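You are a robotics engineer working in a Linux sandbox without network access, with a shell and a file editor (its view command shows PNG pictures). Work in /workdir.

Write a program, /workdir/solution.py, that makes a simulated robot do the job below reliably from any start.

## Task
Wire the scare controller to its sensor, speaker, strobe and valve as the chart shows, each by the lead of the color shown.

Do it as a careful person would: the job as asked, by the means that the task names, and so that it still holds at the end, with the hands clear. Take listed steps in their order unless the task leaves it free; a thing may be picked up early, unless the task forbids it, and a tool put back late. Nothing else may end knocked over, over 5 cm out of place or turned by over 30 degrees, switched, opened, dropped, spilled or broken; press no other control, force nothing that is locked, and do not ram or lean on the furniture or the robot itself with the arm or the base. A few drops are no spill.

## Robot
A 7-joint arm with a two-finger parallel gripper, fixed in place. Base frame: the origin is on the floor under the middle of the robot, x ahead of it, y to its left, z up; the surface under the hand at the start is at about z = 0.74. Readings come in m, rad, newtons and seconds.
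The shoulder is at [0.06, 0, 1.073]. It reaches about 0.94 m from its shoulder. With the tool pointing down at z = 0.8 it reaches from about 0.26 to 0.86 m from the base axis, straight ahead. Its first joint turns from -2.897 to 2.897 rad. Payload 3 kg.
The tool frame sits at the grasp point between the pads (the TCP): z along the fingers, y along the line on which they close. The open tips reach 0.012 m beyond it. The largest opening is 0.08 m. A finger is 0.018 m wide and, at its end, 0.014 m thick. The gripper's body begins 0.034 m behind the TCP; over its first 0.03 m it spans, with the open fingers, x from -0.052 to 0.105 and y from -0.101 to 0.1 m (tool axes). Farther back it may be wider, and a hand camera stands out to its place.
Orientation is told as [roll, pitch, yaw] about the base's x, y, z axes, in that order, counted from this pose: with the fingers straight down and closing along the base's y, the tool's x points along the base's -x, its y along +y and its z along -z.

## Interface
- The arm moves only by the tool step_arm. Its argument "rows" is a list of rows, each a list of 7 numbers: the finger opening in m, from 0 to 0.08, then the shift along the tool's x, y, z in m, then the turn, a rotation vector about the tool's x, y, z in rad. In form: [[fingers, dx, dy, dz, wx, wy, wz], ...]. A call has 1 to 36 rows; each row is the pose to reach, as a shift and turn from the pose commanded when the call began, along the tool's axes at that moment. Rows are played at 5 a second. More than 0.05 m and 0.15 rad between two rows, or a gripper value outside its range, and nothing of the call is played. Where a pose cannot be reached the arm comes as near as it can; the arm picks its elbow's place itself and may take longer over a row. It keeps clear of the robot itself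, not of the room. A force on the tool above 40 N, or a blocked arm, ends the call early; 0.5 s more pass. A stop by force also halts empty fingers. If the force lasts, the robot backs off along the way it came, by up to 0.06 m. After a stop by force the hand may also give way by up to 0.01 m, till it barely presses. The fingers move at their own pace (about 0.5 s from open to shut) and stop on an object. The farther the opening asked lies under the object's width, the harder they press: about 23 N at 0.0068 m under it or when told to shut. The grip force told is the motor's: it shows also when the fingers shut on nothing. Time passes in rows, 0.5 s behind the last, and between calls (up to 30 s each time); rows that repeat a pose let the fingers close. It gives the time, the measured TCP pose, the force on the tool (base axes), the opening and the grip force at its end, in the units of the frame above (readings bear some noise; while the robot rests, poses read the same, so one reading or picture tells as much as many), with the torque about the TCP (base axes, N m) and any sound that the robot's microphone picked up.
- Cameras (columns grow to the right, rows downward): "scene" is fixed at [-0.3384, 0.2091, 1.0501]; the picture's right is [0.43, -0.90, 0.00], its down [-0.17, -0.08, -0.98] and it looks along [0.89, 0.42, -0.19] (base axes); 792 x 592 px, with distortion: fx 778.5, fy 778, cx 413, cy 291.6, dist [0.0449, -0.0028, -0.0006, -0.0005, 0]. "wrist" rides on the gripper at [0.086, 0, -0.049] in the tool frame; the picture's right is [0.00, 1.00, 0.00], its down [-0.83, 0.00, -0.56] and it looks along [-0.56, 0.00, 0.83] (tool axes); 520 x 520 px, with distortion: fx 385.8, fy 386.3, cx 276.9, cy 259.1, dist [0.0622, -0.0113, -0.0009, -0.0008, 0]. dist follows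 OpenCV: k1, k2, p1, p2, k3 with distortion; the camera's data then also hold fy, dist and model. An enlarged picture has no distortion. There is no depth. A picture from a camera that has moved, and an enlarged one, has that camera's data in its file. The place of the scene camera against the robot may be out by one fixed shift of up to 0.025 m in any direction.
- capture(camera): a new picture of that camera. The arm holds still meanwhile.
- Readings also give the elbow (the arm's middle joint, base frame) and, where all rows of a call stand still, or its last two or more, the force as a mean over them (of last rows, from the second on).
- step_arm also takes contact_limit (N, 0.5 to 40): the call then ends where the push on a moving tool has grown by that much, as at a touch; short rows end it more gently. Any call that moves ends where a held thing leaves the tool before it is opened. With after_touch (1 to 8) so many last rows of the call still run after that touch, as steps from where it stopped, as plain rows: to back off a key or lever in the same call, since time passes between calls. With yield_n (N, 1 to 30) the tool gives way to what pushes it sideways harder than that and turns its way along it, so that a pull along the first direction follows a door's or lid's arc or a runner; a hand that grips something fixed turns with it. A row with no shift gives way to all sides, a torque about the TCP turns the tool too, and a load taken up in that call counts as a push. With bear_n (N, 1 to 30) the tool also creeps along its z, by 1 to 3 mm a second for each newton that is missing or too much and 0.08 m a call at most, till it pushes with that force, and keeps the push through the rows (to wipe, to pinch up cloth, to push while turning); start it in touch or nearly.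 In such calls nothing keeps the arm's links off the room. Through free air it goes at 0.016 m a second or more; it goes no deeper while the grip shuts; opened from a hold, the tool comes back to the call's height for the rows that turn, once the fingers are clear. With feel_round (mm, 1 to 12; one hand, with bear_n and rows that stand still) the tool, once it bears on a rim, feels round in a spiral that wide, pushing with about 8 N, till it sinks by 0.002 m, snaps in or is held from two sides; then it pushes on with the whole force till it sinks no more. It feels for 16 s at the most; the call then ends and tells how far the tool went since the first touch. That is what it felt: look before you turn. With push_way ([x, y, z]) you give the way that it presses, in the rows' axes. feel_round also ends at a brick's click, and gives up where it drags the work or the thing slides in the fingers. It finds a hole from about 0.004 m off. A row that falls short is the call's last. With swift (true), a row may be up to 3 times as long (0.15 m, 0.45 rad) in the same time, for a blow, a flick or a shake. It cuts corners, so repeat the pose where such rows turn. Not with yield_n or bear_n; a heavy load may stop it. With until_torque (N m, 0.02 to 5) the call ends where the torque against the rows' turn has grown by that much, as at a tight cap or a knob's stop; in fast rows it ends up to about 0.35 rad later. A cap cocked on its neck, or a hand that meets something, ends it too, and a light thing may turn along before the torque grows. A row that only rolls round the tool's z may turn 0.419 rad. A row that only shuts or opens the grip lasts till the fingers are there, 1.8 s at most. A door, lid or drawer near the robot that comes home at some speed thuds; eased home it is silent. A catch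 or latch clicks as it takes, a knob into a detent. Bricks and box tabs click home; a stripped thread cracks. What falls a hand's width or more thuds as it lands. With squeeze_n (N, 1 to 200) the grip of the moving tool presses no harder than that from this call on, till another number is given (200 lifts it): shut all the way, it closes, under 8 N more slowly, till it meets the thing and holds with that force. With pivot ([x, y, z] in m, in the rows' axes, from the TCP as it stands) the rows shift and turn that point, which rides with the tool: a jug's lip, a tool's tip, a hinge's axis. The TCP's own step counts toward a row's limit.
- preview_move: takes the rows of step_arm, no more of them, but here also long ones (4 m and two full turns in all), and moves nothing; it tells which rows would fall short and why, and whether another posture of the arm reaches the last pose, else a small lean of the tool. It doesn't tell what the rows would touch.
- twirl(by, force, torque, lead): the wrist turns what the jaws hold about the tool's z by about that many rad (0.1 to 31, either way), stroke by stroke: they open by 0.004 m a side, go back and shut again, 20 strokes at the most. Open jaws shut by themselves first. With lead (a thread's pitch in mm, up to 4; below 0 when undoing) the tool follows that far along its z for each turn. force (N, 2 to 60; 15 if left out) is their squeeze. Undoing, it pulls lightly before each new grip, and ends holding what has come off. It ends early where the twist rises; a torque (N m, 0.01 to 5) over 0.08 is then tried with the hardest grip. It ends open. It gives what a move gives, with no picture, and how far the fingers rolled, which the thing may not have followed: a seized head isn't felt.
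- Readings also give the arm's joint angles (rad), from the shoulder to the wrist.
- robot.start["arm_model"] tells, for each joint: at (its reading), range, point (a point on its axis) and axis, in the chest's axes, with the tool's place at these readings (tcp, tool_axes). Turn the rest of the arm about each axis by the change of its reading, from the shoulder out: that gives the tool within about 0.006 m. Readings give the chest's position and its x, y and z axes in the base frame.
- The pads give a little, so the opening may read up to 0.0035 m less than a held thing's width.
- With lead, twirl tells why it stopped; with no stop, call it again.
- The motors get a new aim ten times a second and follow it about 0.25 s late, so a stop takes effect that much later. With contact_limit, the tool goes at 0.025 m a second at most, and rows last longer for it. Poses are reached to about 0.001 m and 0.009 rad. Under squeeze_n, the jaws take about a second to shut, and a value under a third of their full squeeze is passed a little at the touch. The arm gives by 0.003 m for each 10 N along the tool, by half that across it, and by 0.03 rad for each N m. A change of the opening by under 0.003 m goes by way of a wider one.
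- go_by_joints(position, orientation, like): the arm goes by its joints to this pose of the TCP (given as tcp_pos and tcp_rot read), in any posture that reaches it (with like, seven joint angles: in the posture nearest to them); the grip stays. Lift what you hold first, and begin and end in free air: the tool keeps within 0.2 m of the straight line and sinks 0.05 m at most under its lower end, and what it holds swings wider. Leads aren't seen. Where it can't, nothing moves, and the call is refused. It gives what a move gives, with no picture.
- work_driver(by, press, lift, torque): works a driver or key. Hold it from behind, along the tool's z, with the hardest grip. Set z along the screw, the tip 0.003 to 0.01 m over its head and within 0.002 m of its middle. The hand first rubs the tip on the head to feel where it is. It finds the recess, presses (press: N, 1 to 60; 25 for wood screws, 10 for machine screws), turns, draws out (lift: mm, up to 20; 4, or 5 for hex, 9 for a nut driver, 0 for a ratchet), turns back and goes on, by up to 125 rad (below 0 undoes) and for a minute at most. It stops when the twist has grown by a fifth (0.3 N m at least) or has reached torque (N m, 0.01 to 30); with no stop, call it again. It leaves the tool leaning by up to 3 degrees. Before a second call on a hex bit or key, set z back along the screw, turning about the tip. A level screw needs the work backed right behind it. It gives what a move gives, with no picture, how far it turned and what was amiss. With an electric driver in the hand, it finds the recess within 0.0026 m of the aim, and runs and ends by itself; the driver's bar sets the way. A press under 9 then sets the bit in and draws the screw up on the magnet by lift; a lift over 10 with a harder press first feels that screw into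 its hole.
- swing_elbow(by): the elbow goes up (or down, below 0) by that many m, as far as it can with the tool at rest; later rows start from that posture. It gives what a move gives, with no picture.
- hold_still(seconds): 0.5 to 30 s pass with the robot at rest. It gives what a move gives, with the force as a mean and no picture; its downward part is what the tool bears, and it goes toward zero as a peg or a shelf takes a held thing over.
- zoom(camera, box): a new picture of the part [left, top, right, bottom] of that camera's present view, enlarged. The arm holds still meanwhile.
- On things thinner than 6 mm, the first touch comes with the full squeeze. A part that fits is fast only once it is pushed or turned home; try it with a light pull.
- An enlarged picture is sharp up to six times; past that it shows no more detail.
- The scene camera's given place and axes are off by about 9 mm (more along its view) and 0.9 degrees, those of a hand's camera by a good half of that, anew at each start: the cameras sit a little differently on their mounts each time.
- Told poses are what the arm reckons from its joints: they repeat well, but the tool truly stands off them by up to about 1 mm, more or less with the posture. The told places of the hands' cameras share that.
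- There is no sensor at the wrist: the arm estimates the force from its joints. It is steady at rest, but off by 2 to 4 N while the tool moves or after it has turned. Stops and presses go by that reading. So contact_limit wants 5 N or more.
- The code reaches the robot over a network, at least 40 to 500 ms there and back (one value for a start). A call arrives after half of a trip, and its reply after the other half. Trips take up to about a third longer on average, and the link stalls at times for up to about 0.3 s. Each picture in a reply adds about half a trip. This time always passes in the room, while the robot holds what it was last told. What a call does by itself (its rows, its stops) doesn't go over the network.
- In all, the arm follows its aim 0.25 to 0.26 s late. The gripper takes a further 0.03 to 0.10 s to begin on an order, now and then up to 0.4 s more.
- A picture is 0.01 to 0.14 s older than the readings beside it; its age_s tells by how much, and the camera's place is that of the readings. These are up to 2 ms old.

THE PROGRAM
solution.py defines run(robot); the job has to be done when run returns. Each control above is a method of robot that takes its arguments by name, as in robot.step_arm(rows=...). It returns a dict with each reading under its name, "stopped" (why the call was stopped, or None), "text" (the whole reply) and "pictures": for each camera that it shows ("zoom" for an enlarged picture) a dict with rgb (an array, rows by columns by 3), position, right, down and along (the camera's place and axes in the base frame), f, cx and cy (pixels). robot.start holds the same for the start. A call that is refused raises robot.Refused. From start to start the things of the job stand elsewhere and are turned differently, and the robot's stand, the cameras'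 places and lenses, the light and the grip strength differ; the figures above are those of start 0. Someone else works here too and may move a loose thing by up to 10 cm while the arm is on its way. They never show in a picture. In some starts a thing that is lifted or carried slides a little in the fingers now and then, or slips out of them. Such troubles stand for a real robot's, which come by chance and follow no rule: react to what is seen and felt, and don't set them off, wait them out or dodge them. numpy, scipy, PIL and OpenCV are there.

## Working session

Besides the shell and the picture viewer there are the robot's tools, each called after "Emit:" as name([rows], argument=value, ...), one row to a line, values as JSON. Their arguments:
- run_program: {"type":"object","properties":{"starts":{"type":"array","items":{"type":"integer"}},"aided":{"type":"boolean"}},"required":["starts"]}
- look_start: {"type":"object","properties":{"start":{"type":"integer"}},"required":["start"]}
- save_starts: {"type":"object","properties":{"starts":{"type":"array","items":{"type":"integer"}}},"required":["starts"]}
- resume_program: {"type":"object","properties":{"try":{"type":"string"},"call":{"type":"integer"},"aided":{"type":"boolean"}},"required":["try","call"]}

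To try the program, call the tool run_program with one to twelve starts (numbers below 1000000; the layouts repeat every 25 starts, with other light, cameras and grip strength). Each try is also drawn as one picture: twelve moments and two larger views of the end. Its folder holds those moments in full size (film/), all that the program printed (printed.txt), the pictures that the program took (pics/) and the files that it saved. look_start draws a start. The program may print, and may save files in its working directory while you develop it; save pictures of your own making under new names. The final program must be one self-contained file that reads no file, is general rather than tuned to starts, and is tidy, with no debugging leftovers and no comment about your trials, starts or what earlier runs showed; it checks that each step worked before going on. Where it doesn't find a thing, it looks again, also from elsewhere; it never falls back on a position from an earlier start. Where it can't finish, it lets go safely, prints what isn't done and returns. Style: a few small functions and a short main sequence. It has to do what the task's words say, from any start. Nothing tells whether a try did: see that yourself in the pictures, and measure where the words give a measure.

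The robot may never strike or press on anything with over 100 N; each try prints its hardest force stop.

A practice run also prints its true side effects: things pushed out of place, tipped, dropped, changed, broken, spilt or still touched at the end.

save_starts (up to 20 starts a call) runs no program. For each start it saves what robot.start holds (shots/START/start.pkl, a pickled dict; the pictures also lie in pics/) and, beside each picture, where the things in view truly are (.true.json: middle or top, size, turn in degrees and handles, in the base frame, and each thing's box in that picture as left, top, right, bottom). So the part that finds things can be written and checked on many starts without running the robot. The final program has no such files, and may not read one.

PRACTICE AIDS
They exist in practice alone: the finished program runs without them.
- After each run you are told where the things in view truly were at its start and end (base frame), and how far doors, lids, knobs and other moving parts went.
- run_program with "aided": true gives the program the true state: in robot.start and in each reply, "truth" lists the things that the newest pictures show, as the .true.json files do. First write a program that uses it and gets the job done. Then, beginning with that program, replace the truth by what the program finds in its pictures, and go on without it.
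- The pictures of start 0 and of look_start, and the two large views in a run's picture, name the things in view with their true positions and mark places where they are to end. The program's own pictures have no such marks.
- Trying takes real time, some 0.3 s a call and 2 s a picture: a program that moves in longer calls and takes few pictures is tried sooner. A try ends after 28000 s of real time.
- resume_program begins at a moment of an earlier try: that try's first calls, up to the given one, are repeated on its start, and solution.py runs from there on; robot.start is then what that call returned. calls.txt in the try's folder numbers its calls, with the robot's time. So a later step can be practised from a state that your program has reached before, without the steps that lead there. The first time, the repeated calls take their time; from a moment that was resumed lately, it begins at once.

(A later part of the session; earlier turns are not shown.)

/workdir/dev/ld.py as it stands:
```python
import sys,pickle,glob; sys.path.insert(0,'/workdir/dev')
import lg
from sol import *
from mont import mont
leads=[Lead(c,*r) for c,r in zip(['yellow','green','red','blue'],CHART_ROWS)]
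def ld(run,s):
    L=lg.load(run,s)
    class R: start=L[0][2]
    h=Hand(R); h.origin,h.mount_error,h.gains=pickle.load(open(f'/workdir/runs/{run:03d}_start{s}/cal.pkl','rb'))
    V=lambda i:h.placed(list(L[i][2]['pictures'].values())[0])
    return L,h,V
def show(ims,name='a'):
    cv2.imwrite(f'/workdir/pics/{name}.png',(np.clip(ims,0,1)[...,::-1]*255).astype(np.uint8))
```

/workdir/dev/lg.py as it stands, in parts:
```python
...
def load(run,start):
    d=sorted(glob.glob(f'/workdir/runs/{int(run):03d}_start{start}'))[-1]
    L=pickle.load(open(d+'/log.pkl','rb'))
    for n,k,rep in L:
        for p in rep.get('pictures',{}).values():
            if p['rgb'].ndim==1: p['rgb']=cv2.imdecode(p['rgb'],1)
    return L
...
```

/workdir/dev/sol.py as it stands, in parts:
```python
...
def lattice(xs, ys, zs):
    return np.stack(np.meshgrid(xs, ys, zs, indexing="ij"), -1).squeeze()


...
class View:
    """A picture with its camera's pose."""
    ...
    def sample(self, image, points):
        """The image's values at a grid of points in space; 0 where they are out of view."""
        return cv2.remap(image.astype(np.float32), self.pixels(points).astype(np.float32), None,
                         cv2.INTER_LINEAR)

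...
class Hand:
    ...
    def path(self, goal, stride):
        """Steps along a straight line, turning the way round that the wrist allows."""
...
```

View /workdir/runs/041_start600009/film.png

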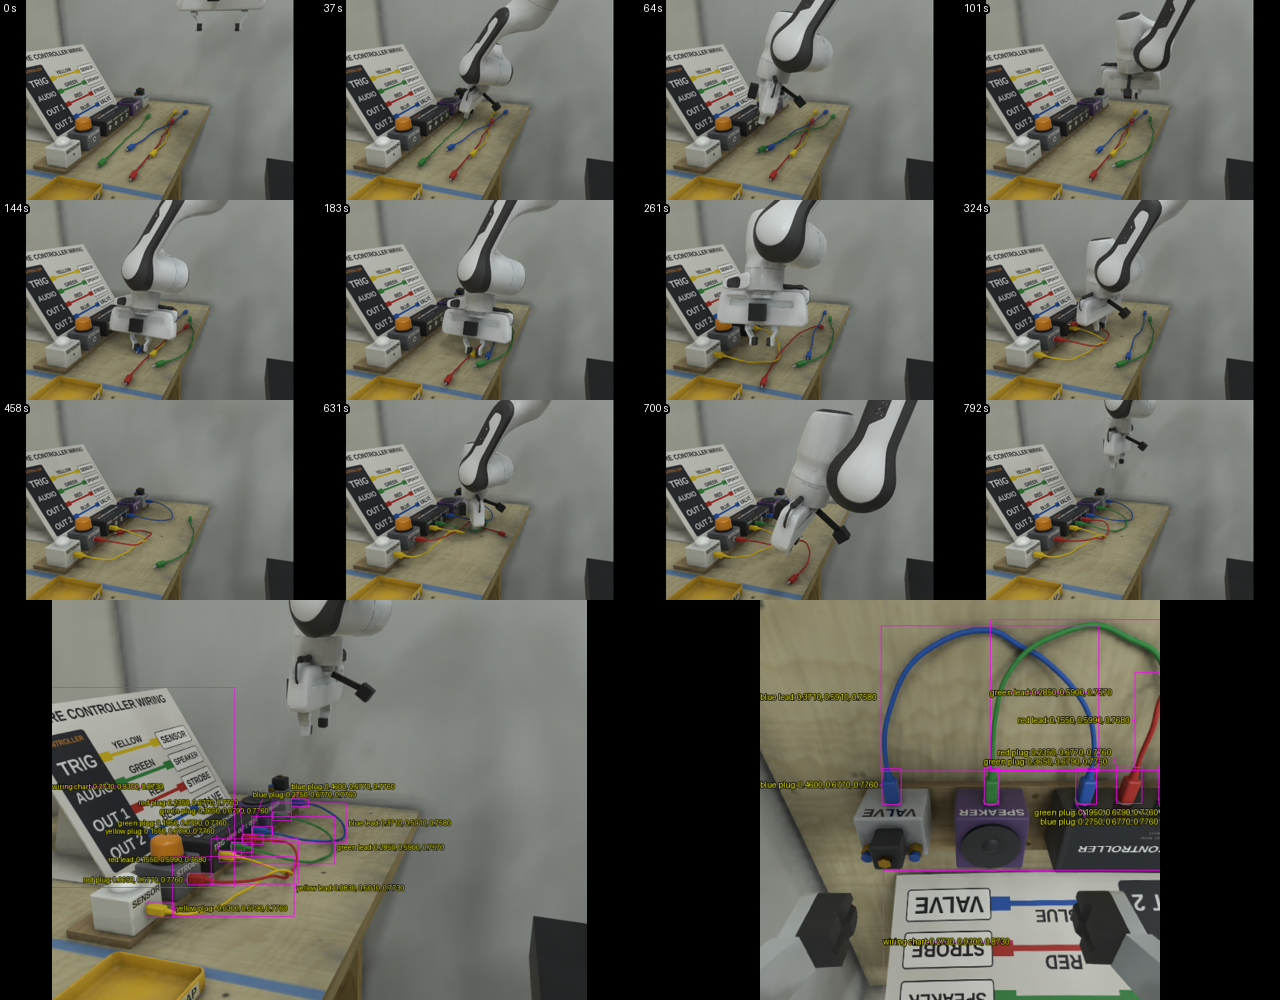

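```bash
cd /workdir && ls runs/041_start600009 && ls runs/041_start600009/film && head -c 1500 runs/041_start600009/calls.txt; for d in runs/041_*; do echo $d $(grep -ci thud $d/calls.txt) $(grep -ci snap $d/calls.txt); done
```

```text
calls.txt
film
film.png
pics
printed.txt
solution.py
00_0s.png
01_37s.png
02_64s.png
03_101s.png
04_144s.png
05_183s.png
06_261s.png
07_324s.png
08_458s.png
09_631s.png
10_700s.png
11_792s.png
1 3.2 s step_arm
2 3.3 s capture
3 4.3 s step_arm
4 5.6 s go_by_joints
5 5.7 s capture
6 7.1 s step_arm
7 7.2 s capture
8 9.0 s step_arm
9 9.1 s capture
10 11.2 s step_arm
11 11.3 s capture
12 13.4 s step_arm
13 13.4 s capture
14 15.8 s step_arm
15 15.8 s capture
16 18.0 s step_arm
17 18.1 s capture
18 20.2 s step_arm
19 20.3 s capture
20 22.9 s step_arm
21 22.9 s capture
22 24.8 s step_arm
23 24.8 s zoom
24 24.9 s zoom
25 30.5 s step_arm
26 30.6 s zoom
27 32.6 s step_arm
28 33.8 s step_arm
29 36.8 s step_arm
30 38.2 s step_arm
31 39.4 s step_arm
32 41.1 s step_arm
33 44.3 s step_arm
34 45.3 s step_arm
35 46.5 s step_arm
36 49.5 s step_arm
37 50.9 s step_arm
38 53.4 s step_arm
39 54.8 s step_arm
40 57.8 s step_arm
41 57.9 s zoom
42 58.0 s zoom
43 63.8 s step_arm
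44 63.9 s zoom
45 65.8 s step_arm
46 67.0 s step_arm
47 70.0 s step_arm
48 72.7 s step_arm
49 74.0 s step_arm
50 75.7 s step_arm
51 78.5 s step_arm
52 79.5 s step_arm
53 80.6 s step_arm
54 83.6 s step_arm
55 85.0 s step_arm
56 87.6 s step_arm
57 89.3 s step_arm
58 92.3 s step_arm
59 94.7 s go_by_joints
60 94.8 s zoom
61 94.9 s zoom
62 101.1 s step_arm
63 101.2 s zoom
64 103.1 s step_arm
65 104.3 s step_arm
66 107.2 s step_arm
67 108.4 s step_arm
68 110.4 s step_arm
69 111.6 s step_arm
70 113.3 s step_arm
71 115.1 s step_arm
72 116.1 s step_arm
73 117.3 s step_arm
74 120.3 s step_arm
75 121.5 s step_arm
76 124.1 s step_arm
77 125.6 s step_arm
78 129.6 s step_arm
79 129.7 s zoom
80 129.8 s zoom
81 136.6 s step_arm
82 13runs/041_start500013 0 0
runs/041_start600000 0 0
runs/041_start600001 0 0
runs/041_start600002 0 0
runs/041_start600003 0 0
runs/041_start600004 0 0
runs/041_start600005 0 0
runs/041_start600006 0 0
runs/041_start600007 0 0
runs/041_start600008 0 0
runs/041_start600009 0 0
runs/041_start600010 0 0
```

```bash
cd /workdir && ls runs/041_start600009/pics | grep png | tr '\n' ' ' | head -c 3000; echo; awk '$2>440 && ($4=="zoom"||$4=="capture")' runs/041_start600009/calls.txt | tr '\n' ';'; cat dev/ov.py; cat dev/build.sh
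```

```text
000_scene.png 000_wrist.png 002_wrist.png 006_wrist.png 008_wrist.png 010_wrist.png 013_wrist.png 015_wrist.png 017_wrist.png 020_wrist.png 022_wrist.png 024_wrist.png 027_zoom.png 028_zoom.png 031_zoom.png 050_zoom.png 051_zoom.png 054_zoom.png 075_zoom.png 076_zoom.png 079_zoom.png 099_zoom.png 100_zoom.png 103_zoom.png 121_zoom.png 122_zoom.png 124_zoom.png 139_zoom.png 149_zoom.png 150_zoom.png 153_zoom.png 164_zoom.png 173_zoom.png 174_zoom.png 177_zoom.png 187_zoom.png 197_zoom.png 198_zoom.png 210_zoom.png 211_zoom.png 223_zoom.png 224_zoom.png 236_zoom.png 237_zoom.png 248_zoom.png 249_zoom.png 252_zoom.png 261_zoom.png 270_zoom.png 271_zoom.png 273_zoom.png 283_zoom.png 293_zoom.png 294_zoom.png 296_zoom.png 305_zoom.png 314_zoom.png 315_zoom.png 317_zoom.png 327_zoom.png 337_zoom.png 338_zoom.png 355_zoom.png 356_zoom.png 358_zoom.png 359_zoom.png 361_zoom.png 362_zoom.png 373_zoom.png 374_zoom.png 376_zoom.png 377_zoom.png 379_zoom.png 380_zoom.png 397_zoom.png 398_zoom.png 400_zoom.png 413_zoom.png 414_zoom.png 416_zoom.png 434_zoom.png 435_zoom.png 437_zoom.png 446_zoom.png 455_zoom.png 456_zoom.png 458_zoom.png 460_zoom.png 462_zoom.png 464_zoom.png 466_zoom.png 468_zoom.png 470_zoom.png 472_zoom.png 483_zoom.png 484_zoom.png 486_zoom.png 488_zoom.png 490_zoom.png 492_zoom.png 494_zoom.png 496_zoom.png 498_zoom.png 500_zoom.png 
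242 441.9 s zoom;251 459.9 s zoom;252 460.1 s zoom;254 466.5 s zoom;263 481.8 s zoom;271 498.4 s zoom;272 498.5 s zoom;274 505.3 s zoom;283 521.0 s zoom;292 538.6 s zoom;293 538.7 s zoom;309 570.0 s zoom;310 570.1 s zoom;312 574.0 s zoom;313 574.1 s zoom;315 578.2 s zoom;316 578.3 s zoom;326 598.9 s zoom;327 599.0 s zoom;329 602.9 s zoom;330 603.0 s zoom;332 607.1 s zoom;333 607.2 s zoom;349 639.4 s zoom;350 639.5 s zoom;352 644.7 s zoom;364 664.9 s zoom;365 665.0 s zoom;367 671.8 s zoom;384 706.0 s zoom;385 706.2 s zoom;387 712.5 s zoom;396 728.7 s zoom;404 744.4 s zoom;405 744.5 s zoom;407 749.5 s zoom;409 750.8 s zoom;411 752.1 s zoom;413 753.2 s zoom;415 754.3 s zoom;417 755.4 s zoom;419 756.7 s zoom;421 758.2 s zoom;431 777.7 s zoom;432 777.8 s zoom;434 783.0 s zoom;436 784.3 s zoom;438 785.6 s zoom;440 786.7 s zoom;442 787.8 s zoom;444 788.9 s zoom;446 790.4 s zoom;448 791.6 s zoom;import sys,re; sys.path.insert(0,'/workdir/dev')
from ld import *
ims=[];lab=[];last=None
for a in sys.argv[1].split(','):
    p=a.split(':')
    if len(p)==3: run,s=int(p[0]),int(p[1])
    if len(p)==2: s=int(p[0])
    if (run,s)!=last: L,h,V=ld(run,s); last=(run,s); C=[int(m) for m in re.findall(r'\[(\d+)\] SCENE',open(f'/workdir/runs/{run:03d}_start{s}/out.txt').read())]
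    for i in (C if p[-1]=='all' else [min(C,key=lambda c:abs(c-int(p[-1])))]):
        g=lattice(np.arange(-.36,.37,.001),np.arange(-.28,.05,.001),.0065)
        A,B=[V(k).sample(V(k).rgb,g) for k in (i-1,i)]
        im=np.where((g[...,:1]<0),A,B).transpose(1,0,2)[::-1]
        ims.append(np.ascontiguousarray((np.clip(im*1.2,0,1)*255).astype(np.uint8)[...,::-1])); lab.append(f'{s}:{i}')
c=int(sys.argv[2]) if len(sys.argv)>2 else 3
w=1500//c
mont(ims,'/workdir/pics/a.png',c,(w,w*33//73),lab)
cd /workdir; cat dev/sol.py ${1:+dev/$1.py} dev/trace.py dev/wrap.py > solution.py; python3 -m py_compile solution.py
```

```bash
cd /workdir && cat > dev/ovp.py <<'E'
import sys,json,cv2,numpy as np
sys.path.insert(0,'/workdir/dev')
from sol import *
d=sys.argv[1]; cx,fy=map(float,sys.argv[2].split(','))
ims=[]
for i in map(int,sys.argv[3].split(',')):
    g=lattice(np.arange(-.36,.37,.001)+cx,np.arange(-.28,.05,.001)+fy,.7465)
    out=[]
    for k in (i,i+1):
        p=json.load(open(f'{d}/pics/{k:03d}_zoom.json')); p['rgb']=cv2.imread(f'{d}/pics/{k:03d}_zoom.png')[...,::-1]
        v=View(p); out.append(v.sample(v.rgb,g))
    im=np.where(g[...,:1]<cx,*out).transpose(1,0,2)[::-1]
    im=np.ascontiguousarray((np.clip(im*1.2,0,1)*255).astype(np.uint8)[...,::-1])
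    cv2.putText(im,str(i),(5,20),0,.7,(255,255,255),2); ims.append(im)
while len(ims)%2: ims.append(ims[0]*0)
cv2.imwrite('/workdir/pics/ovp.png',np.vstack([np.hstack(ims[j:j+2]) for j in range(0,len(ims),2)]))
E
cat runs/041_start600009/pics/337_zoom.json; python3 dev/ovp.py runs/041_start600009 .215,.69 248,293,337,355,373,397,413,434,455,483
```

```text
{"position": [0.2064, 0.3669, 1.2875], "right": [-1.0, -0.0049, -0.0049], "down": [-0.0063, 0.9434, 0.3314], "along": [0.003, 0.3314, -0.9434], "f": 744.2, "cx": 59.8, "cy": 261.7, "age_s": 0.041}
```

View /workdir/pics/ovp.png

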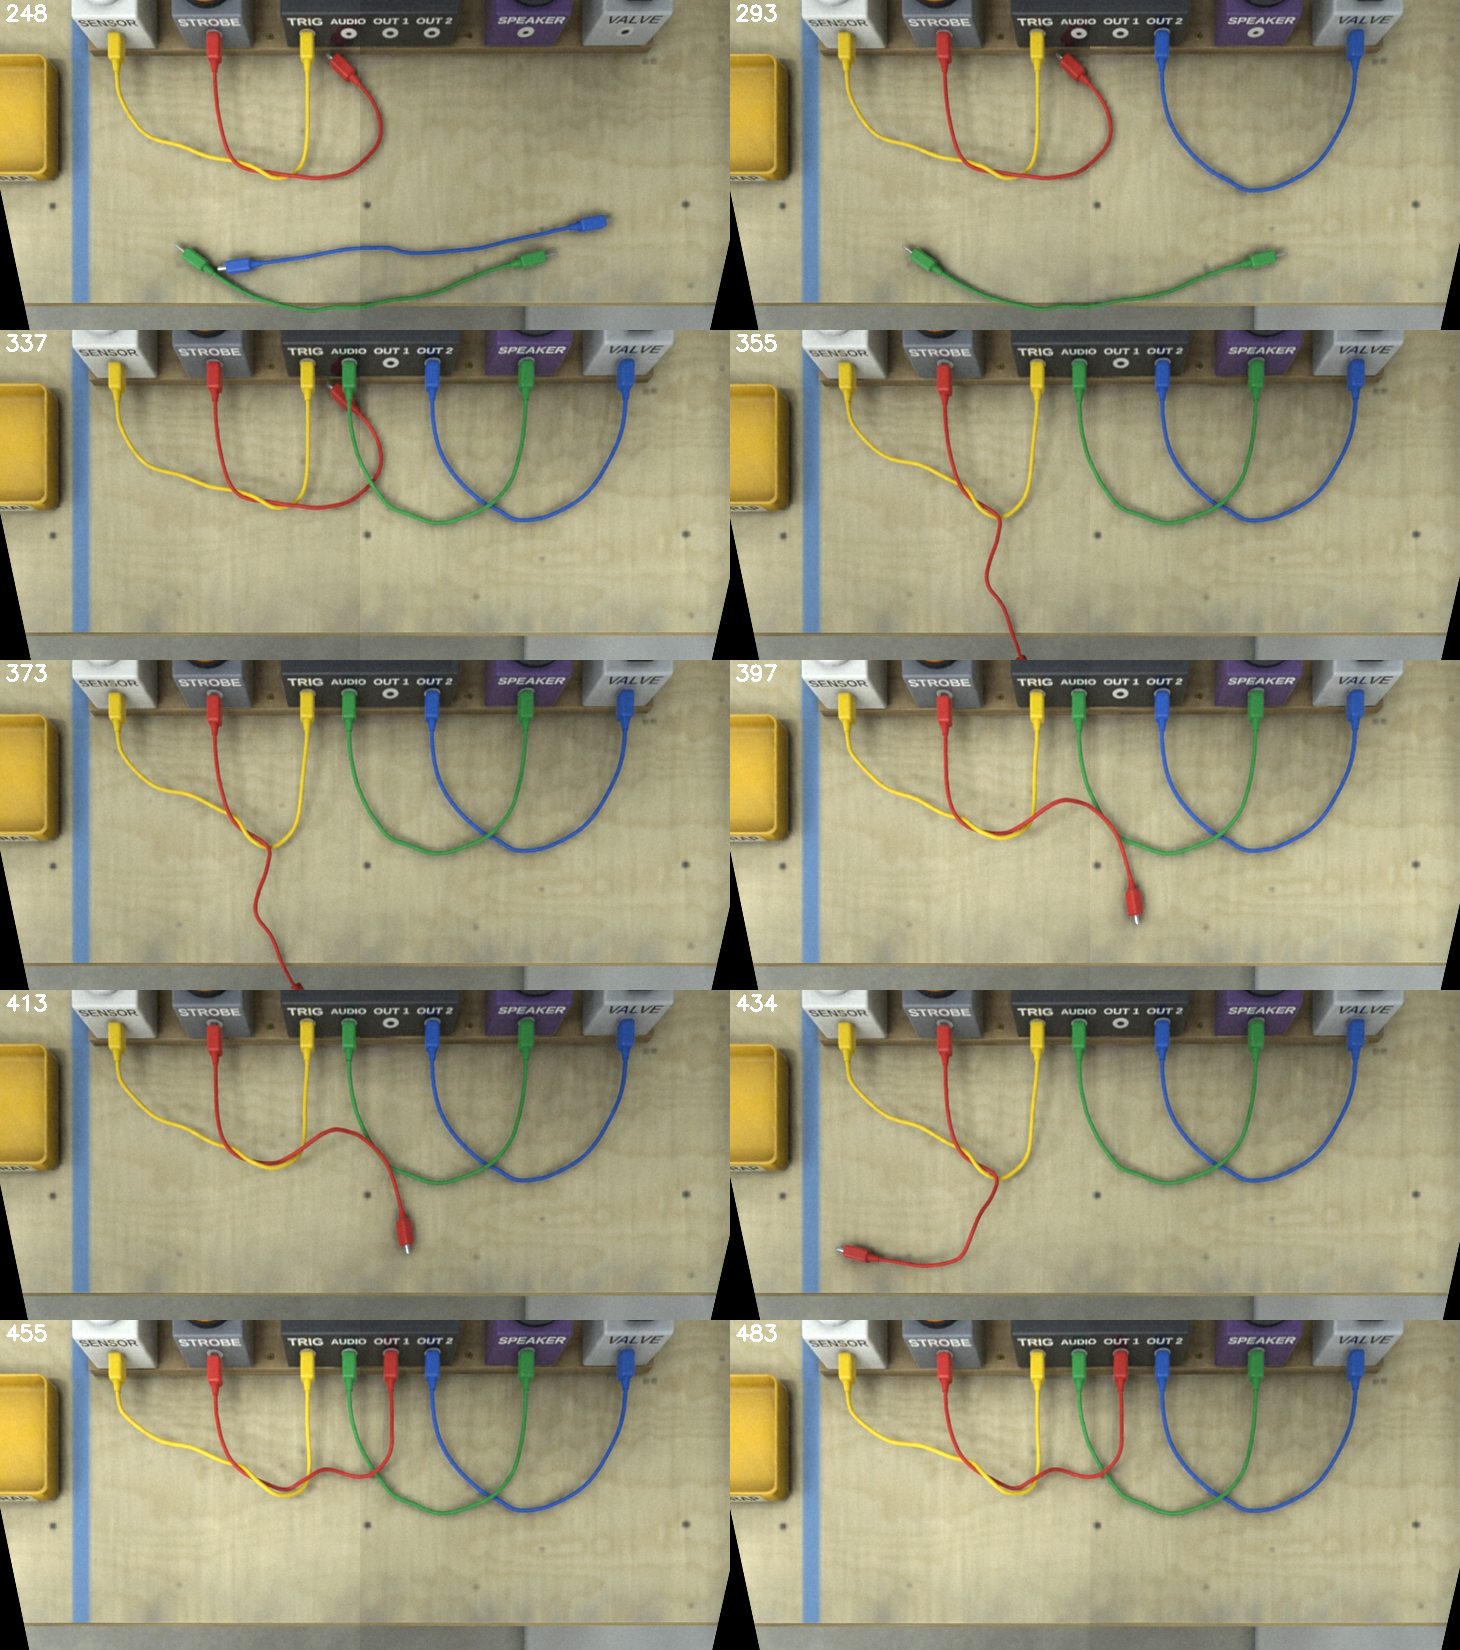

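Emit:
run_program(starts=[600011,600012,600013,600014,600015,600016,600017,600018,600019,600020,600021,600022])

```text
start 600011: the program ran to its end; ended at 680 s after 329 calls; force stops 0; side effects: none; picture: runs/042_start600011/film.png
truly, at the start (base frame, m): yellow lead middle [0.418, 0.547, 0.743]; yellow plug middle [0.236, 0.524, 0.746], turned -16.0 degrees; yellow plug middle [0.599, 0.571, 0.746], turned 14.0 degrees; green lead middle [0.269, 0.628, 0.743]; green plug middle [0.09, 0.589, 0.746], turned 26.0 degrees; green plug middle [0.449, 0.661, 0.746], turned 56.0 degrees; red lead middle [0.379, 0.513, 0.743]; red plug middle [0.2, 0.489, 0.746], turned 5.0 degrees; red plug middle [0.558, 0.537, 0.746], turned -12.0 degrees; blue lead middle [0.241, 0.627, 0.744]; blue plug middle [0.071, 0.685, 0.746], turned -137.0 degrees; blue plug middle [0.413, 0.574, 0.746], turned 142.0 degrees; knurled bezel middle [-0.12, 0.545, 0.753], turned 90.0 degrees; scrap tray middle [-0.005, 0.62, 0.752], turned 0.0 degrees
truly, at the end (base frame, m): yellow lead middle [0.209, 0.591, 0.757]; yellow plug middle [0.12, 0.679, 0.776], turned 106.0 degrees; yellow plug middle [0.305, 0.679, 0.775], turned -87.0 degrees; green lead middle [0.43, 0.589, 0.757]; green plug middle [0.345, 0.679, 0.776], turned 76.0 degrees; green plug middle [0.515, 0.679, 0.776], turned -90.0 degrees; red lead middle [0.297, 0.588, 0.759]; red plug middle [0.215, 0.677, 0.776], turned 114.0 degrees; red plug middle [0.385, 0.677, 0.776], turned -89.0 degrees; blue lead middle [0.521, 0.59, 0.763]; blue plug middle [0.425, 0.677, 0.776], turned 111.0 degrees; blue plug middle [0.61, 0.677, 0.776], turned -180.0 degrees; wiring chart middle [0.455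, 0.979, 0.873], turned 1.0 degrees
Setback: the green plug isn't held by its ends
All four leads are plugged in.

start 600012: the program ran to its end; ended at 638 s after 337 calls; force stops 0; side effects: none; picture: runs/042_start600012/film.png
truly, at the start (base frame, m): yellow lead middle [0.141, 0.42, 0.743]; yellow plug middle [-0.042, 0.408, 0.746], turned -19.0 degrees; yellow plug middle [0.324, 0.432, 0.746], turned 11.0 degrees; green lead middle [0.31, 0.5, 0.743]; green plug middle [0.128, 0.516, 0.746], turned 5.0 degrees; green plug middle [0.492, 0.484, 0.746], turned 19.0 degrees; red lead middle [0.211, 0.386, 0.743]; red plug middle [0.03, 0.394, 0.746], turned -6.0 degrees; red plug middle [0.391, 0.377, 0.746], turned -22.0 degrees; blue lead middle [0.235, 0.473, 0.743]; blue plug middle [0.054, 0.467, 0.746], turned 22.0 degrees; blue plug middle [0.416, 0.479, 0.746], turned -2.0 degrees; scrap tray middle [-0.155, 0.52, 0.752], turned 0.0 degrees; knurled bezel middle [-0.27, 0.445, 0.753], turned 90.0 degrees
truly, at the end (base frame, m): yellow lead middle [0.06, 0.491, 0.759]; yellow plug middle [-0.03, 0.579, 0.776], turned 134.0 degrees; yellow plug middle [0.155, 0.579, 0.776], turned -16.0 degrees; green lead middle [0.283, 0.489, 0.757]; green plug middle [0.195, 0.579, 0.776], turned 88.0 degrees; green plug middle [0.365, 0.579, 0.776], turned -65.0 degrees; red lead middle [0.147, 0.488, 0.76]; red plug middle [0.065, 0.577, 0.776], turned 107.0 degrees; red plug middle [0.235, 0.577, 0.776], turned -85.0 degrees; blue lead middle [0.371, 0.491, 0.76]; blue plug middle [0.275, 0.577, 0.776], turned 104.0 degrees; blue plug middle [0.46, 0.577, 0.776], turned -95.0 degrees; wiring chart middle [0.176, 0.883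, 0.873], turned 20.0 degrees
Setback: the red plug isn't held by its sides
Setback: the red plug isn't held by its sides
All four leads are plugged in.

start 600013: the program ran to its end; ended at 640 s after 315 calls; force stops 0; side effects: none; picture: runs/042_start600013/film.png
truly, at the start (base frame, m): yellow lead middle [0.236, 0.513, 0.743]; yellow plug middle [0.055, 0.486, 0.746], turned -14.0 degrees; yellow plug middle [0.417, 0.54, 0.746], turned 16.0 degrees; green lead middle [0.36, 0.628, 0.743]; green plug middle [0.177, 0.638, 0.746], turned 13.0 degrees; green plug middle [0.543, 0.623, 0.746], turned 8.0 degrees; red lead middle [0.332, 0.463, 0.743]; red plug middle [0.151, 0.461, 0.746], turned -2.0 degrees; red plug middle [0.513, 0.465, 0.746], turned -19.0 degrees; blue lead middle [0.253, 0.654, 0.743]; blue plug middle [0.072, 0.663, 0.746], turned 21.0 degrees; blue plug middle [0.432, 0.633, 0.746], turned 36.0 degrees
truly, at the end (base frame, m): yellow lead middle [0.16, 0.591, 0.758]; yellow plug middle [0.07, 0.679, 0.776], turned 174.0 degrees; yellow plug middle [0.255, 0.679, 0.776], turned -90.0 degrees; green lead middle [0.383, 0.589, 0.758]; green plug middle [0.295, 0.679, 0.776], turned 86.0 degrees; green plug middle [0.465, 0.679, 0.775], turned -82.0 degrees; red lead middle [0.246, 0.588, 0.759]; red plug middle [0.165, 0.677, 0.776], turned 78.0 degrees; red plug middle [0.335, 0.677, 0.776], turned -66.0 degrees; blue lead middle [0.471, 0.592, 0.758]; blue plug middle [0.375, 0.677, 0.776], turned 60.0 degrees; blue plug middle [0.56, 0.677, 0.776], turned -85.0 degrees; wiring chart middle [0.273, 0.927, 0.873], turned -3.0 degrees
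All four leads are plugged in.

start 600014: the program ran to its end; ended at 461 s after 267 calls; force stops 0; side effects: none; picture: runs/042_start600014/film.png
truly, at the start (base frame, m): yellow lead middle [0.179, 0.412, 0.743]; yellow plug middle [-0.004, 0.395, 0.746], turned -17.0 degrees; yellow plug middle [0.361, 0.43, 0.746], turned 13.0 degrees; green lead middle [0.367, 0.542, 0.743]; green plug middle [0.187, 0.512, 0.747], turned 12.0 degrees; green plug middle [0.548, 0.57, 0.746], turned 103.0 degrees; red lead middle [0.265, 0.377, 0.743]; red plug middle [0.085, 0.362, 0.746], turned 2.0 degrees; red plug middle [0.445, 0.392, 0.746], turned -15.0 degrees; blue lead middle [0.274, 0.503, 0.743]; blue plug middle [0.096, 0.534, 0.746], turned -7.0 degrees; blue plug middle [0.451, 0.469, 0.746], turned -2.0 degrees; scrap tray middle [-0.105, 0.52, 0.752], turned 0.0 degrees; knurled bezel middle [-0.22, 0.445, 0.753], turned 90.0 degrees
truly, at the end (base frame, m): yellow lead middle [0.109, 0.491, 0.758]; yellow plug middle [0.02, 0.579, 0.776], turned 98.0 degrees; yellow plug middle [0.205, 0.579, 0.776], turned -81.0 degrees; green lead middle [0.333, 0.489, 0.759]; green plug middle [0.245, 0.579, 0.776], turned 113.0 degrees; green plug middle [0.415, 0.579, 0.776], turned -87.0 degrees; red lead middle [0.197, 0.488, 0.76]; red plug middle [0.115, 0.577, 0.776], turned 91.0 degrees; red plug middle [0.285, 0.577, 0.776], turned 27.0 degrees; blue lead middle [0.42, 0.491, 0.757]; blue plug middle [0.325, 0.577, 0.776], turned 129.0 degrees; blue plug middle [0.51, 0.576, 0.775], turned -86.0 degrees; wiring chart middle [0.396, 0.864, 0.873], turned -2.0 degrees
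All four leads are plugged in.

start 600015: the program ran to its end; ended at 450 s after 264 calls; force stops 0; side effects: none; picture: runs/042_start600015/film.png
truly, at the start (base frame, m): yellow lead middle [0.151, 0.439, 0.743]; yellow plug middle [-0.03, 0.464, 0.746], turned -28.0 degrees; yellow plug middle [0.332, 0.412, 0.746], turned -16.0 degrees; green lead middle [0.339, 0.583, 0.743]; green plug middle [0.158, 0.551, 0.747], turned 10.0 degrees; green plug middle [0.519, 0.615, 0.746], turned 35.0 degrees; red lead middle [0.276, 0.453, 0.744]; red plug middle [0.098, 0.422, 0.746], turned -4.0 degrees; red plug middle [0.455, 0.48, 0.746], turned 34.0 degrees; blue lead middle [0.224, 0.552, 0.743]; blue plug middle [0.045, 0.577, 0.746], turned 7.0 degrees; blue plug middle [0.403, 0.527, 0.746], turned 1.0 degrees; scrap tray middle [-0.155, 0.57, 0.752], turned 0.0 degrees
truly, at the end (base frame, m): yellow lead middle [0.06, 0.54, 0.761]; yellow plug middle [-0.03, 0.629, 0.776], turned 101.0 degrees; yellow plug middle [0.155, 0.629, 0.776], turned -56.0 degrees; green lead middle [0.283, 0.539, 0.758]; green plug middle [0.195, 0.629, 0.776], turned 81.0 degrees; green plug middle [0.365, 0.629, 0.776], turned -142.0 degrees; red lead middle [0.147, 0.539, 0.759]; red plug middle [0.065, 0.627, 0.776], turned 101.0 degrees; red plug middle [0.235, 0.627, 0.776], turned -88.0 degrees; blue lead middle [0.37, 0.541, 0.757]; blue plug middle [0.275, 0.627, 0.776], turned 92.0 degrees; blue plug middle [0.46, 0.627, 0.776], turned -92.0 degrees; wiring chart middle [0.286, 0.936, 0.873], turned -1.0 degrees
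All four leads are plugged in.

start 600016: the program ran to its end; ended at 662 s after 324 calls; force stops 0; side effects: none; picture: runs/042_start600016/film.png
truly, at the start (base frame, m): yellow lead middle [0.274, 0.395, 0.743]; yellow plug middle [0.091, 0.383, 0.746], turned -19.0 degrees; yellow plug middle [0.456, 0.407, 0.746], turned 12.0 degrees; green lead middle [0.232, 0.521, 0.743]; green plug middle [0.05, 0.511, 0.746], turned 13.0 degrees; green plug middle [0.415, 0.537, 0.746], turned 29.0 degrees; red lead middle [0.444, 0.489, 0.744]; red plug middle [0.271, 0.537, 0.747], turned -23.0 degrees; red plug middle [0.623, 0.464, 0.746], turned -58.0 degrees; blue lead middle [0.327, 0.505, 0.743]; blue plug middle [0.152, 0.461, 0.746], turned 35.0 degrees; blue plug middle [0.503, 0.548, 0.746], turned 15.0 degrees
truly, at the end (base frame, m): yellow lead middle [0.159, 0.491, 0.761]; yellow plug middle [0.07, 0.579, 0.776], turned 152.0 degrees; yellow plug middle [0.255, 0.579, 0.776], turned 57.0 degrees; green lead middle [0.383, 0.49, 0.757]; green plug middle [0.295, 0.579, 0.776], turned 72.0 degrees; green plug middle [0.465, 0.579, 0.776], turned -89.0 degrees; red lead middle [0.247, 0.489, 0.759]; red plug middle [0.165, 0.577, 0.776], turned 101.0 degrees; red plug middle [0.335, 0.577, 0.777], turned 74.0 degrees; blue lead middle [0.47, 0.491, 0.761]; blue plug middle [0.375, 0.577, 0.776], turned 18.0 degrees; blue plug middle [0.56, 0.577, 0.776], turned 17.0 degrees; wiring chart middle [0.386, 0.848, 0.873], turned 20.0 degrees
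All four leads are plugged in.

start 600017: the program ran to its end; ended at 621 s after 325 calls; force stops 0; side effects: none; picture: runs/042_start600017/film.png
truly, at the start (base frame, m): yellow lead middle [0.184, 0.58, 0.743]; yellow plug middle [0.001, 0.562, 0.746], turned -18.0 degrees; yellow plug middle [0.366, 0.597, 0.746], turned 12.0 degrees; green lead middle [0.292, 0.621, 0.743]; green plug middle [0.11, 0.61, 0.746], turned 12.0 degrees; green plug middle [0.475, 0.632, 0.746], turned 21.0 degrees; red lead middle [0.27, 0.459, 0.743]; red plug middle [0.09, 0.452, 0.746], turned -1.0 degrees; red plug middle [0.451, 0.467, 0.746], turned -17.0 degrees; blue lead middle [0.218, 0.527, 0.743]; blue plug middle [0.037, 0.528, 0.746], turned 17.0 degrees; blue plug middle [0.399, 0.526, 0.746], turned 3.0 degrees
truly, at the end (base frame, m): yellow lead middle [0.109, 0.541, 0.759]; yellow plug middle [0.02, 0.629, 0.776], turned 133.0 degrees; yellow plug middle [0.205, 0.629, 0.776], turned -23.0 degrees; green lead middle [0.333, 0.54, 0.757]; green plug middle [0.245, 0.629, 0.776], turned 110.0 degrees; green plug middle [0.415, 0.629, 0.776], turned -112.0 degrees; red lead middle [0.197, 0.538, 0.76]; red plug middle [0.115, 0.627, 0.776], turned -164.0 degrees; red plug middle [0.285, 0.627, 0.776], turned -24.0 degrees; blue lead middle [0.42, 0.541, 0.759]; blue plug middle [0.325, 0.627, 0.776], turned 62.0 degrees; blue plug middle [0.51, 0.627, 0.775], turned -74.0 degrees; wiring chart middle [0.248, 0.931, 0.873], turned -21.0 degrees
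All four leads are plugged in.

start 600018: the program ran to its end; ended at 563 s after 281 calls; force stops 0; side effects: none; picture: runs/042_start600018/film.png
truly, at the start (base frame, m): yellow lead middle [0.259, 0.494, 0.743]; yellow plug middle [0.078, 0.471, 0.746], turned -95.0 degrees; yellow plug middle [0.441, 0.517, 0.746], turned 55.0 degrees; green lead middle [0.395, 0.642, 0.743]; green plug middle [0.216, 0.68, 0.746], turned -3.0 degrees; green plug middle [0.574, 0.603, 0.746], turned 6.0 degrees; red lead middle [0.401, 0.502, 0.743]; red plug middle [0.221, 0.504, 0.747], turned -9.0 degrees; red plug middle [0.581, 0.515, 0.746], turned 74.0 degrees; blue lead middle [0.249, 0.545, 0.743]; blue plug middle [0.071, 0.515, 0.746], turned 27.0 degrees; blue plug middle [0.428, 0.575, 0.746], turned 13.0 degrees
truly, at the end (base frame, m): yellow lead middle [0.159, 0.591, 0.761]; yellow plug middle [0.07, 0.679, 0.776], turned 173.0 degrees; yellow plug middle [0.255, 0.679, 0.776], turned -67.0 degrees; green lead middle [0.382, 0.59, 0.757]; green plug middle [0.295, 0.679, 0.776], turned 67.0 degrees; green plug middle [0.465, 0.679, 0.776], turned -63.0 degrees; red lead middle [0.247, 0.589, 0.759]; red plug middle [0.165, 0.677, 0.776], turned -101.0 degrees; red plug middle [0.335, 0.677, 0.776], turned -59.0 degrees; blue lead middle [0.471, 0.591, 0.76]; blue plug middle [0.375, 0.677, 0.776], turned 91.0 degrees; blue plug middle [0.56, 0.677, 0.776], turned -53.0 degrees; wiring chart middle [0.273, 0.962, 0.873], turned -15.0 degrees
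All four leads are plugged in.

start 600019: the program ran to its end; ended at 33 s after 28 calls; force stops 0; side effects: none; picture: runs/042_start600019/film.png
truly, at the start (base frame, m): yellow lead middle [0.267, 0.49, 0.744]; yellow plug middle [0.086, 0.472, 0.746], turned -77.0 degrees; yellow plug middle [0.447, 0.509, 0.746], turned 78.0 degrees; green lead middle [0.347, 0.596, 0.743]; green plug middle [0.169, 0.619, 0.746], turned -1.0 degrees; green plug middle [0.518, 0.535, 0.746], turned -8.0 degrees; red lead middle [0.333, 0.484, 0.743]; red plug middle [0.153, 0.491, 0.746], turned -10.0 degrees; red plug middle [0.514, 0.483, 0.746], turned -11.0 degrees; blue lead middle [0.281, 0.575, 0.744]; blue plug middle [0.101, 0.56, 0.746], turned 141.0 degrees; blue plug middle [0.461, 0.597, 0.747], turned 7.0 degrees
truly, at the end (base frame, m): yellow lead middle [0.267, 0.49, 0.744]; yellow plug middle [0.086, 0.472, 0.746], turned -77.0 degrees; yellow plug middle [0.447, 0.509, 0.746], turned 78.0 degrees; green lead middle [0.347, 0.596, 0.743]; green plug middle [0.169, 0.619, 0.746], turned -1.0 degrees; green plug middle [0.518, 0.535, 0.746], turned -8.0 degrees; red lead middle [0.333, 0.484, 0.743]; red plug middle [0.153, 0.491, 0.746], turned -10.0 degrees; red plug middle [0.514, 0.483, 0.746], turned -11.0 degrees; blue lead middle [0.281, 0.575, 0.744]; blue plug middle [0.101, 0.56, 0.746], turned 141.0 degrees; blue plug middle [0.461, 0.597, 0.747], turned 7.0 degrees
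The wiring isn't done: the hand camera can't be calibrated

start 600020: the program ran to its end; ended at 642 s after 306 calls; force stops 0; side effects: none; picture: runs/042_start600020/film.png
truly, at the start (base frame, m): yellow lead middle [0.196, 0.482, 0.743]; yellow plug middle [0.014, 0.486, 0.746], turned -32.0 degrees; yellow plug middle [0.379, 0.496, 0.746], turned 22.0 degrees; green lead middle [0.339, 0.546, 0.743]; green plug middle [0.156, 0.546, 0.746], turned 9.0 degrees; green plug middle [0.522, 0.546, 0.746], turned 18.0 degrees; red lead middle [0.274, 0.452, 0.743]; red plug middle [0.094, 0.438, 0.746], turned 4.0 degrees; red plug middle [0.454, 0.465, 0.746], turned -15.0 degrees; blue lead middle [0.308, 0.602, 0.743]; blue plug middle [0.128, 0.594, 0.746], turned 20.0 degrees; blue plug middle [0.489, 0.61, 0.746], turned 6.0 degrees
truly, at the end (base frame, m): yellow lead middle [0.11, 0.541, 0.759]; yellow plug middle [0.02, 0.629, 0.776], turned 176.0 degrees; yellow plug middle [0.205, 0.629, 0.776], turned -175.0 degrees; green lead middle [0.333, 0.539, 0.76]; green plug middle [0.245, 0.629, 0.776], turned 102.0 degrees; green plug middle [0.415, 0.629, 0.776], turned -113.0 degrees; red lead middle [0.197, 0.539, 0.758]; red plug middle [0.115, 0.627, 0.776], turned -144.0 degrees; red plug middle [0.285, 0.627, 0.776], turned -84.0 degrees; blue lead middle [0.42, 0.541, 0.759]; blue plug middle [0.325, 0.627, 0.776], turned -156.0 degrees; blue plug middle [0.51, 0.627, 0.776], turned 58.0 degrees; wiring chart middle [0.253, 0.935, 0.873], turned -9.0 degrees
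All four leads are plugged in.

start 600021: the program ran to its end; ended at 773 s after 400 calls; force stops 0; side effects: none; picture: runs/042_start600021/film.png
truly, at the start (base frame, m): yellow lead middle [0.184, 0.509, 0.743]; yellow plug middle [0.004, 0.529, 0.746], turned 1.0 degrees; yellow plug middle [0.364, 0.49, 0.746], turned -8.0 degrees; green lead middle [0.222, 0.624, 0.743]; green plug middle [0.039, 0.619, 0.746], turned 10.0 degrees; green plug middle [0.405, 0.629, 0.746], turned 20.0 degrees; red lead middle [0.356, 0.545, 0.743]; red plug middle [0.175, 0.547, 0.746], turned -4.0 degrees; red plug middle [0.536, 0.543, 0.746], turned -20.0 degrees; blue lead middle [0.271, 0.495, 0.744]; blue plug middle [0.097, 0.532, 0.746], turned 21.0 degrees; blue plug middle [0.446, 0.461, 0.746], turned -71.0 degrees
truly, at the end (base frame, m): yellow lead middle [0.111, 0.541, 0.759]; yellow plug middle [0.02, 0.629, 0.776], turned 164.0 degrees; yellow plug middle [0.205, 0.629, 0.776], turned 156.0 degrees; green lead middle [0.333, 0.54, 0.757]; green plug middle [0.245, 0.629, 0.776], turned 37.0 degrees; green plug middle [0.415, 0.629, 0.776], turned -90.0 degrees; red lead middle [0.197, 0.538, 0.762]; red plug middle [0.115, 0.626, 0.777], turned -74.0 degrees; red plug middle [0.285, 0.627, 0.776], turned -103.0 degrees; blue lead middle [0.42, 0.541, 0.76]; blue plug middle [0.325, 0.627, 0.776], turned 22.0 degrees; blue plug middle [0.51, 0.627, 0.776], turned -94.0 degrees; wiring chart middle [0.355, 0.87, 0.873], turned 8.0 degrees
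All four leads are plugged in.

start 600022: the program ran to its end; ended at 538 s after 300 calls; force stops 0; side effects: none; picture: runs/042_start600022/film.png
truly, at the start (base frame, m): yellow lead middle [0.306, 0.607, 0.744]; yellow plug middle [0.125, 0.597, 0.746], turned 20.0 degrees; yellow plug middle [0.488, 0.617, 0.746], turned 90.0 degrees; green lead middle [0.173, 0.626, 0.744]; green plug middle [-0.01, 0.613, 0.746], turned -2.0 degrees; green plug middle [0.354, 0.646, 0.747], turned 8.0 degrees; red lead middle [0.245, 0.49, 0.743]; red plug middle [0.065, 0.484, 0.746], turned -1.0 degrees; red plug middle [0.426, 0.497, 0.746], turned -17.0 degrees; blue lead middle [0.303, 0.616, 0.743]; blue plug middle [0.129, 0.659, 0.746], turned -17.0 degrees; blue plug middle [0.475, 0.564, 0.746], turned -22.0 degrees
truly, at the end (base frame, m): yellow lead middle [0.06, 0.591, 0.758]; yellow plug middle [-0.03, 0.679, 0.776], turned 113.0 degrees; yellow plug middle [0.155, 0.679, 0.776], turned -91.0 degrees; green lead middle [0.284, 0.589, 0.757]; green plug middle [0.195, 0.679, 0.776], turned 77.0 degrees; green plug middle [0.365, 0.679, 0.776], turned -106.0 degrees; red lead middle [0.148, 0.588, 0.759]; red plug middle [0.066, 0.676, 0.776], turned 153.0 degrees; red plug middle [0.235, 0.677, 0.775], turned -93.0 degrees; blue lead middle [0.37, 0.591, 0.757]; blue plug middle [0.275, 0.677, 0.776], turned 110.0 degrees; blue plug middle [0.46, 0.677, 0.776], turned -64.0 degrees; wiring chart middle [0.228, 0.965, 0.873], turned -2.0 degrees
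All four leads are plugged in.
```

```bash
cd /workdir; cat runs/042_start600019/calls.txt | tr '\n' ';'; ls runs/042_start600019/pics | grep png | tr '\n' ' '; python3 - <<'E'
import cv2,glob,numpy as np
f=sorted(glob.glob('/workdir/runs/042_start600019/pics/*_wrist.png'))[1:]
ims=[cv2.imread(x) for x in f]
for i,x in zip(ims,f): cv2.putText(i,x[-13:-10],(5,20),0,.7,(255,255,255),2)
ims=[cv2.resize(i,(400,400)) for i in ims]
while len(ims)%4: ims.append(ims[0]*0)
cv2.imwrite('/workdir/pics/cal19.png',np.vstack([np.hstack(ims[j:j+4]) for j in range(0,len(ims),4)]))
E
```

```text
1 3.1 s step_arm;2 4.3 s go_by_joints;3 4.4 s capture;4 5.5 s step_arm;5 5.6 s capture;6 7.2 s step_arm;7 7.3 s capture;8 9.1 s step_arm;9 9.2 s capture;10 11.2 s step_arm;11 11.4 s capture;12 13.5 s step_arm;13 13.6 s capture;14 16.2 s step_arm;15 16.3 s capture;16 18.5 s step_arm;17 18.8 s capture;18 21.0 s step_arm;19 21.1 s capture;20 22.6 s step_arm;21 22.8 s capture;22 24.9 s step_arm;23 25.0 s capture;24 27.7 s step_arm;25 27.8 s capture;26 29.3 s step_arm;27 31.9 s step_arm;28 32.8 s step_arm;000_scene.png 000_wrist.png 003_wrist.png 006_wrist.png 008_wrist.png 010_wrist.png 013_wrist.png 015_wrist.png 017_wrist.png 020_wrist.png 022_wrist.png 025_wrist.png 027_wrist.png 030_wrist.png 
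```

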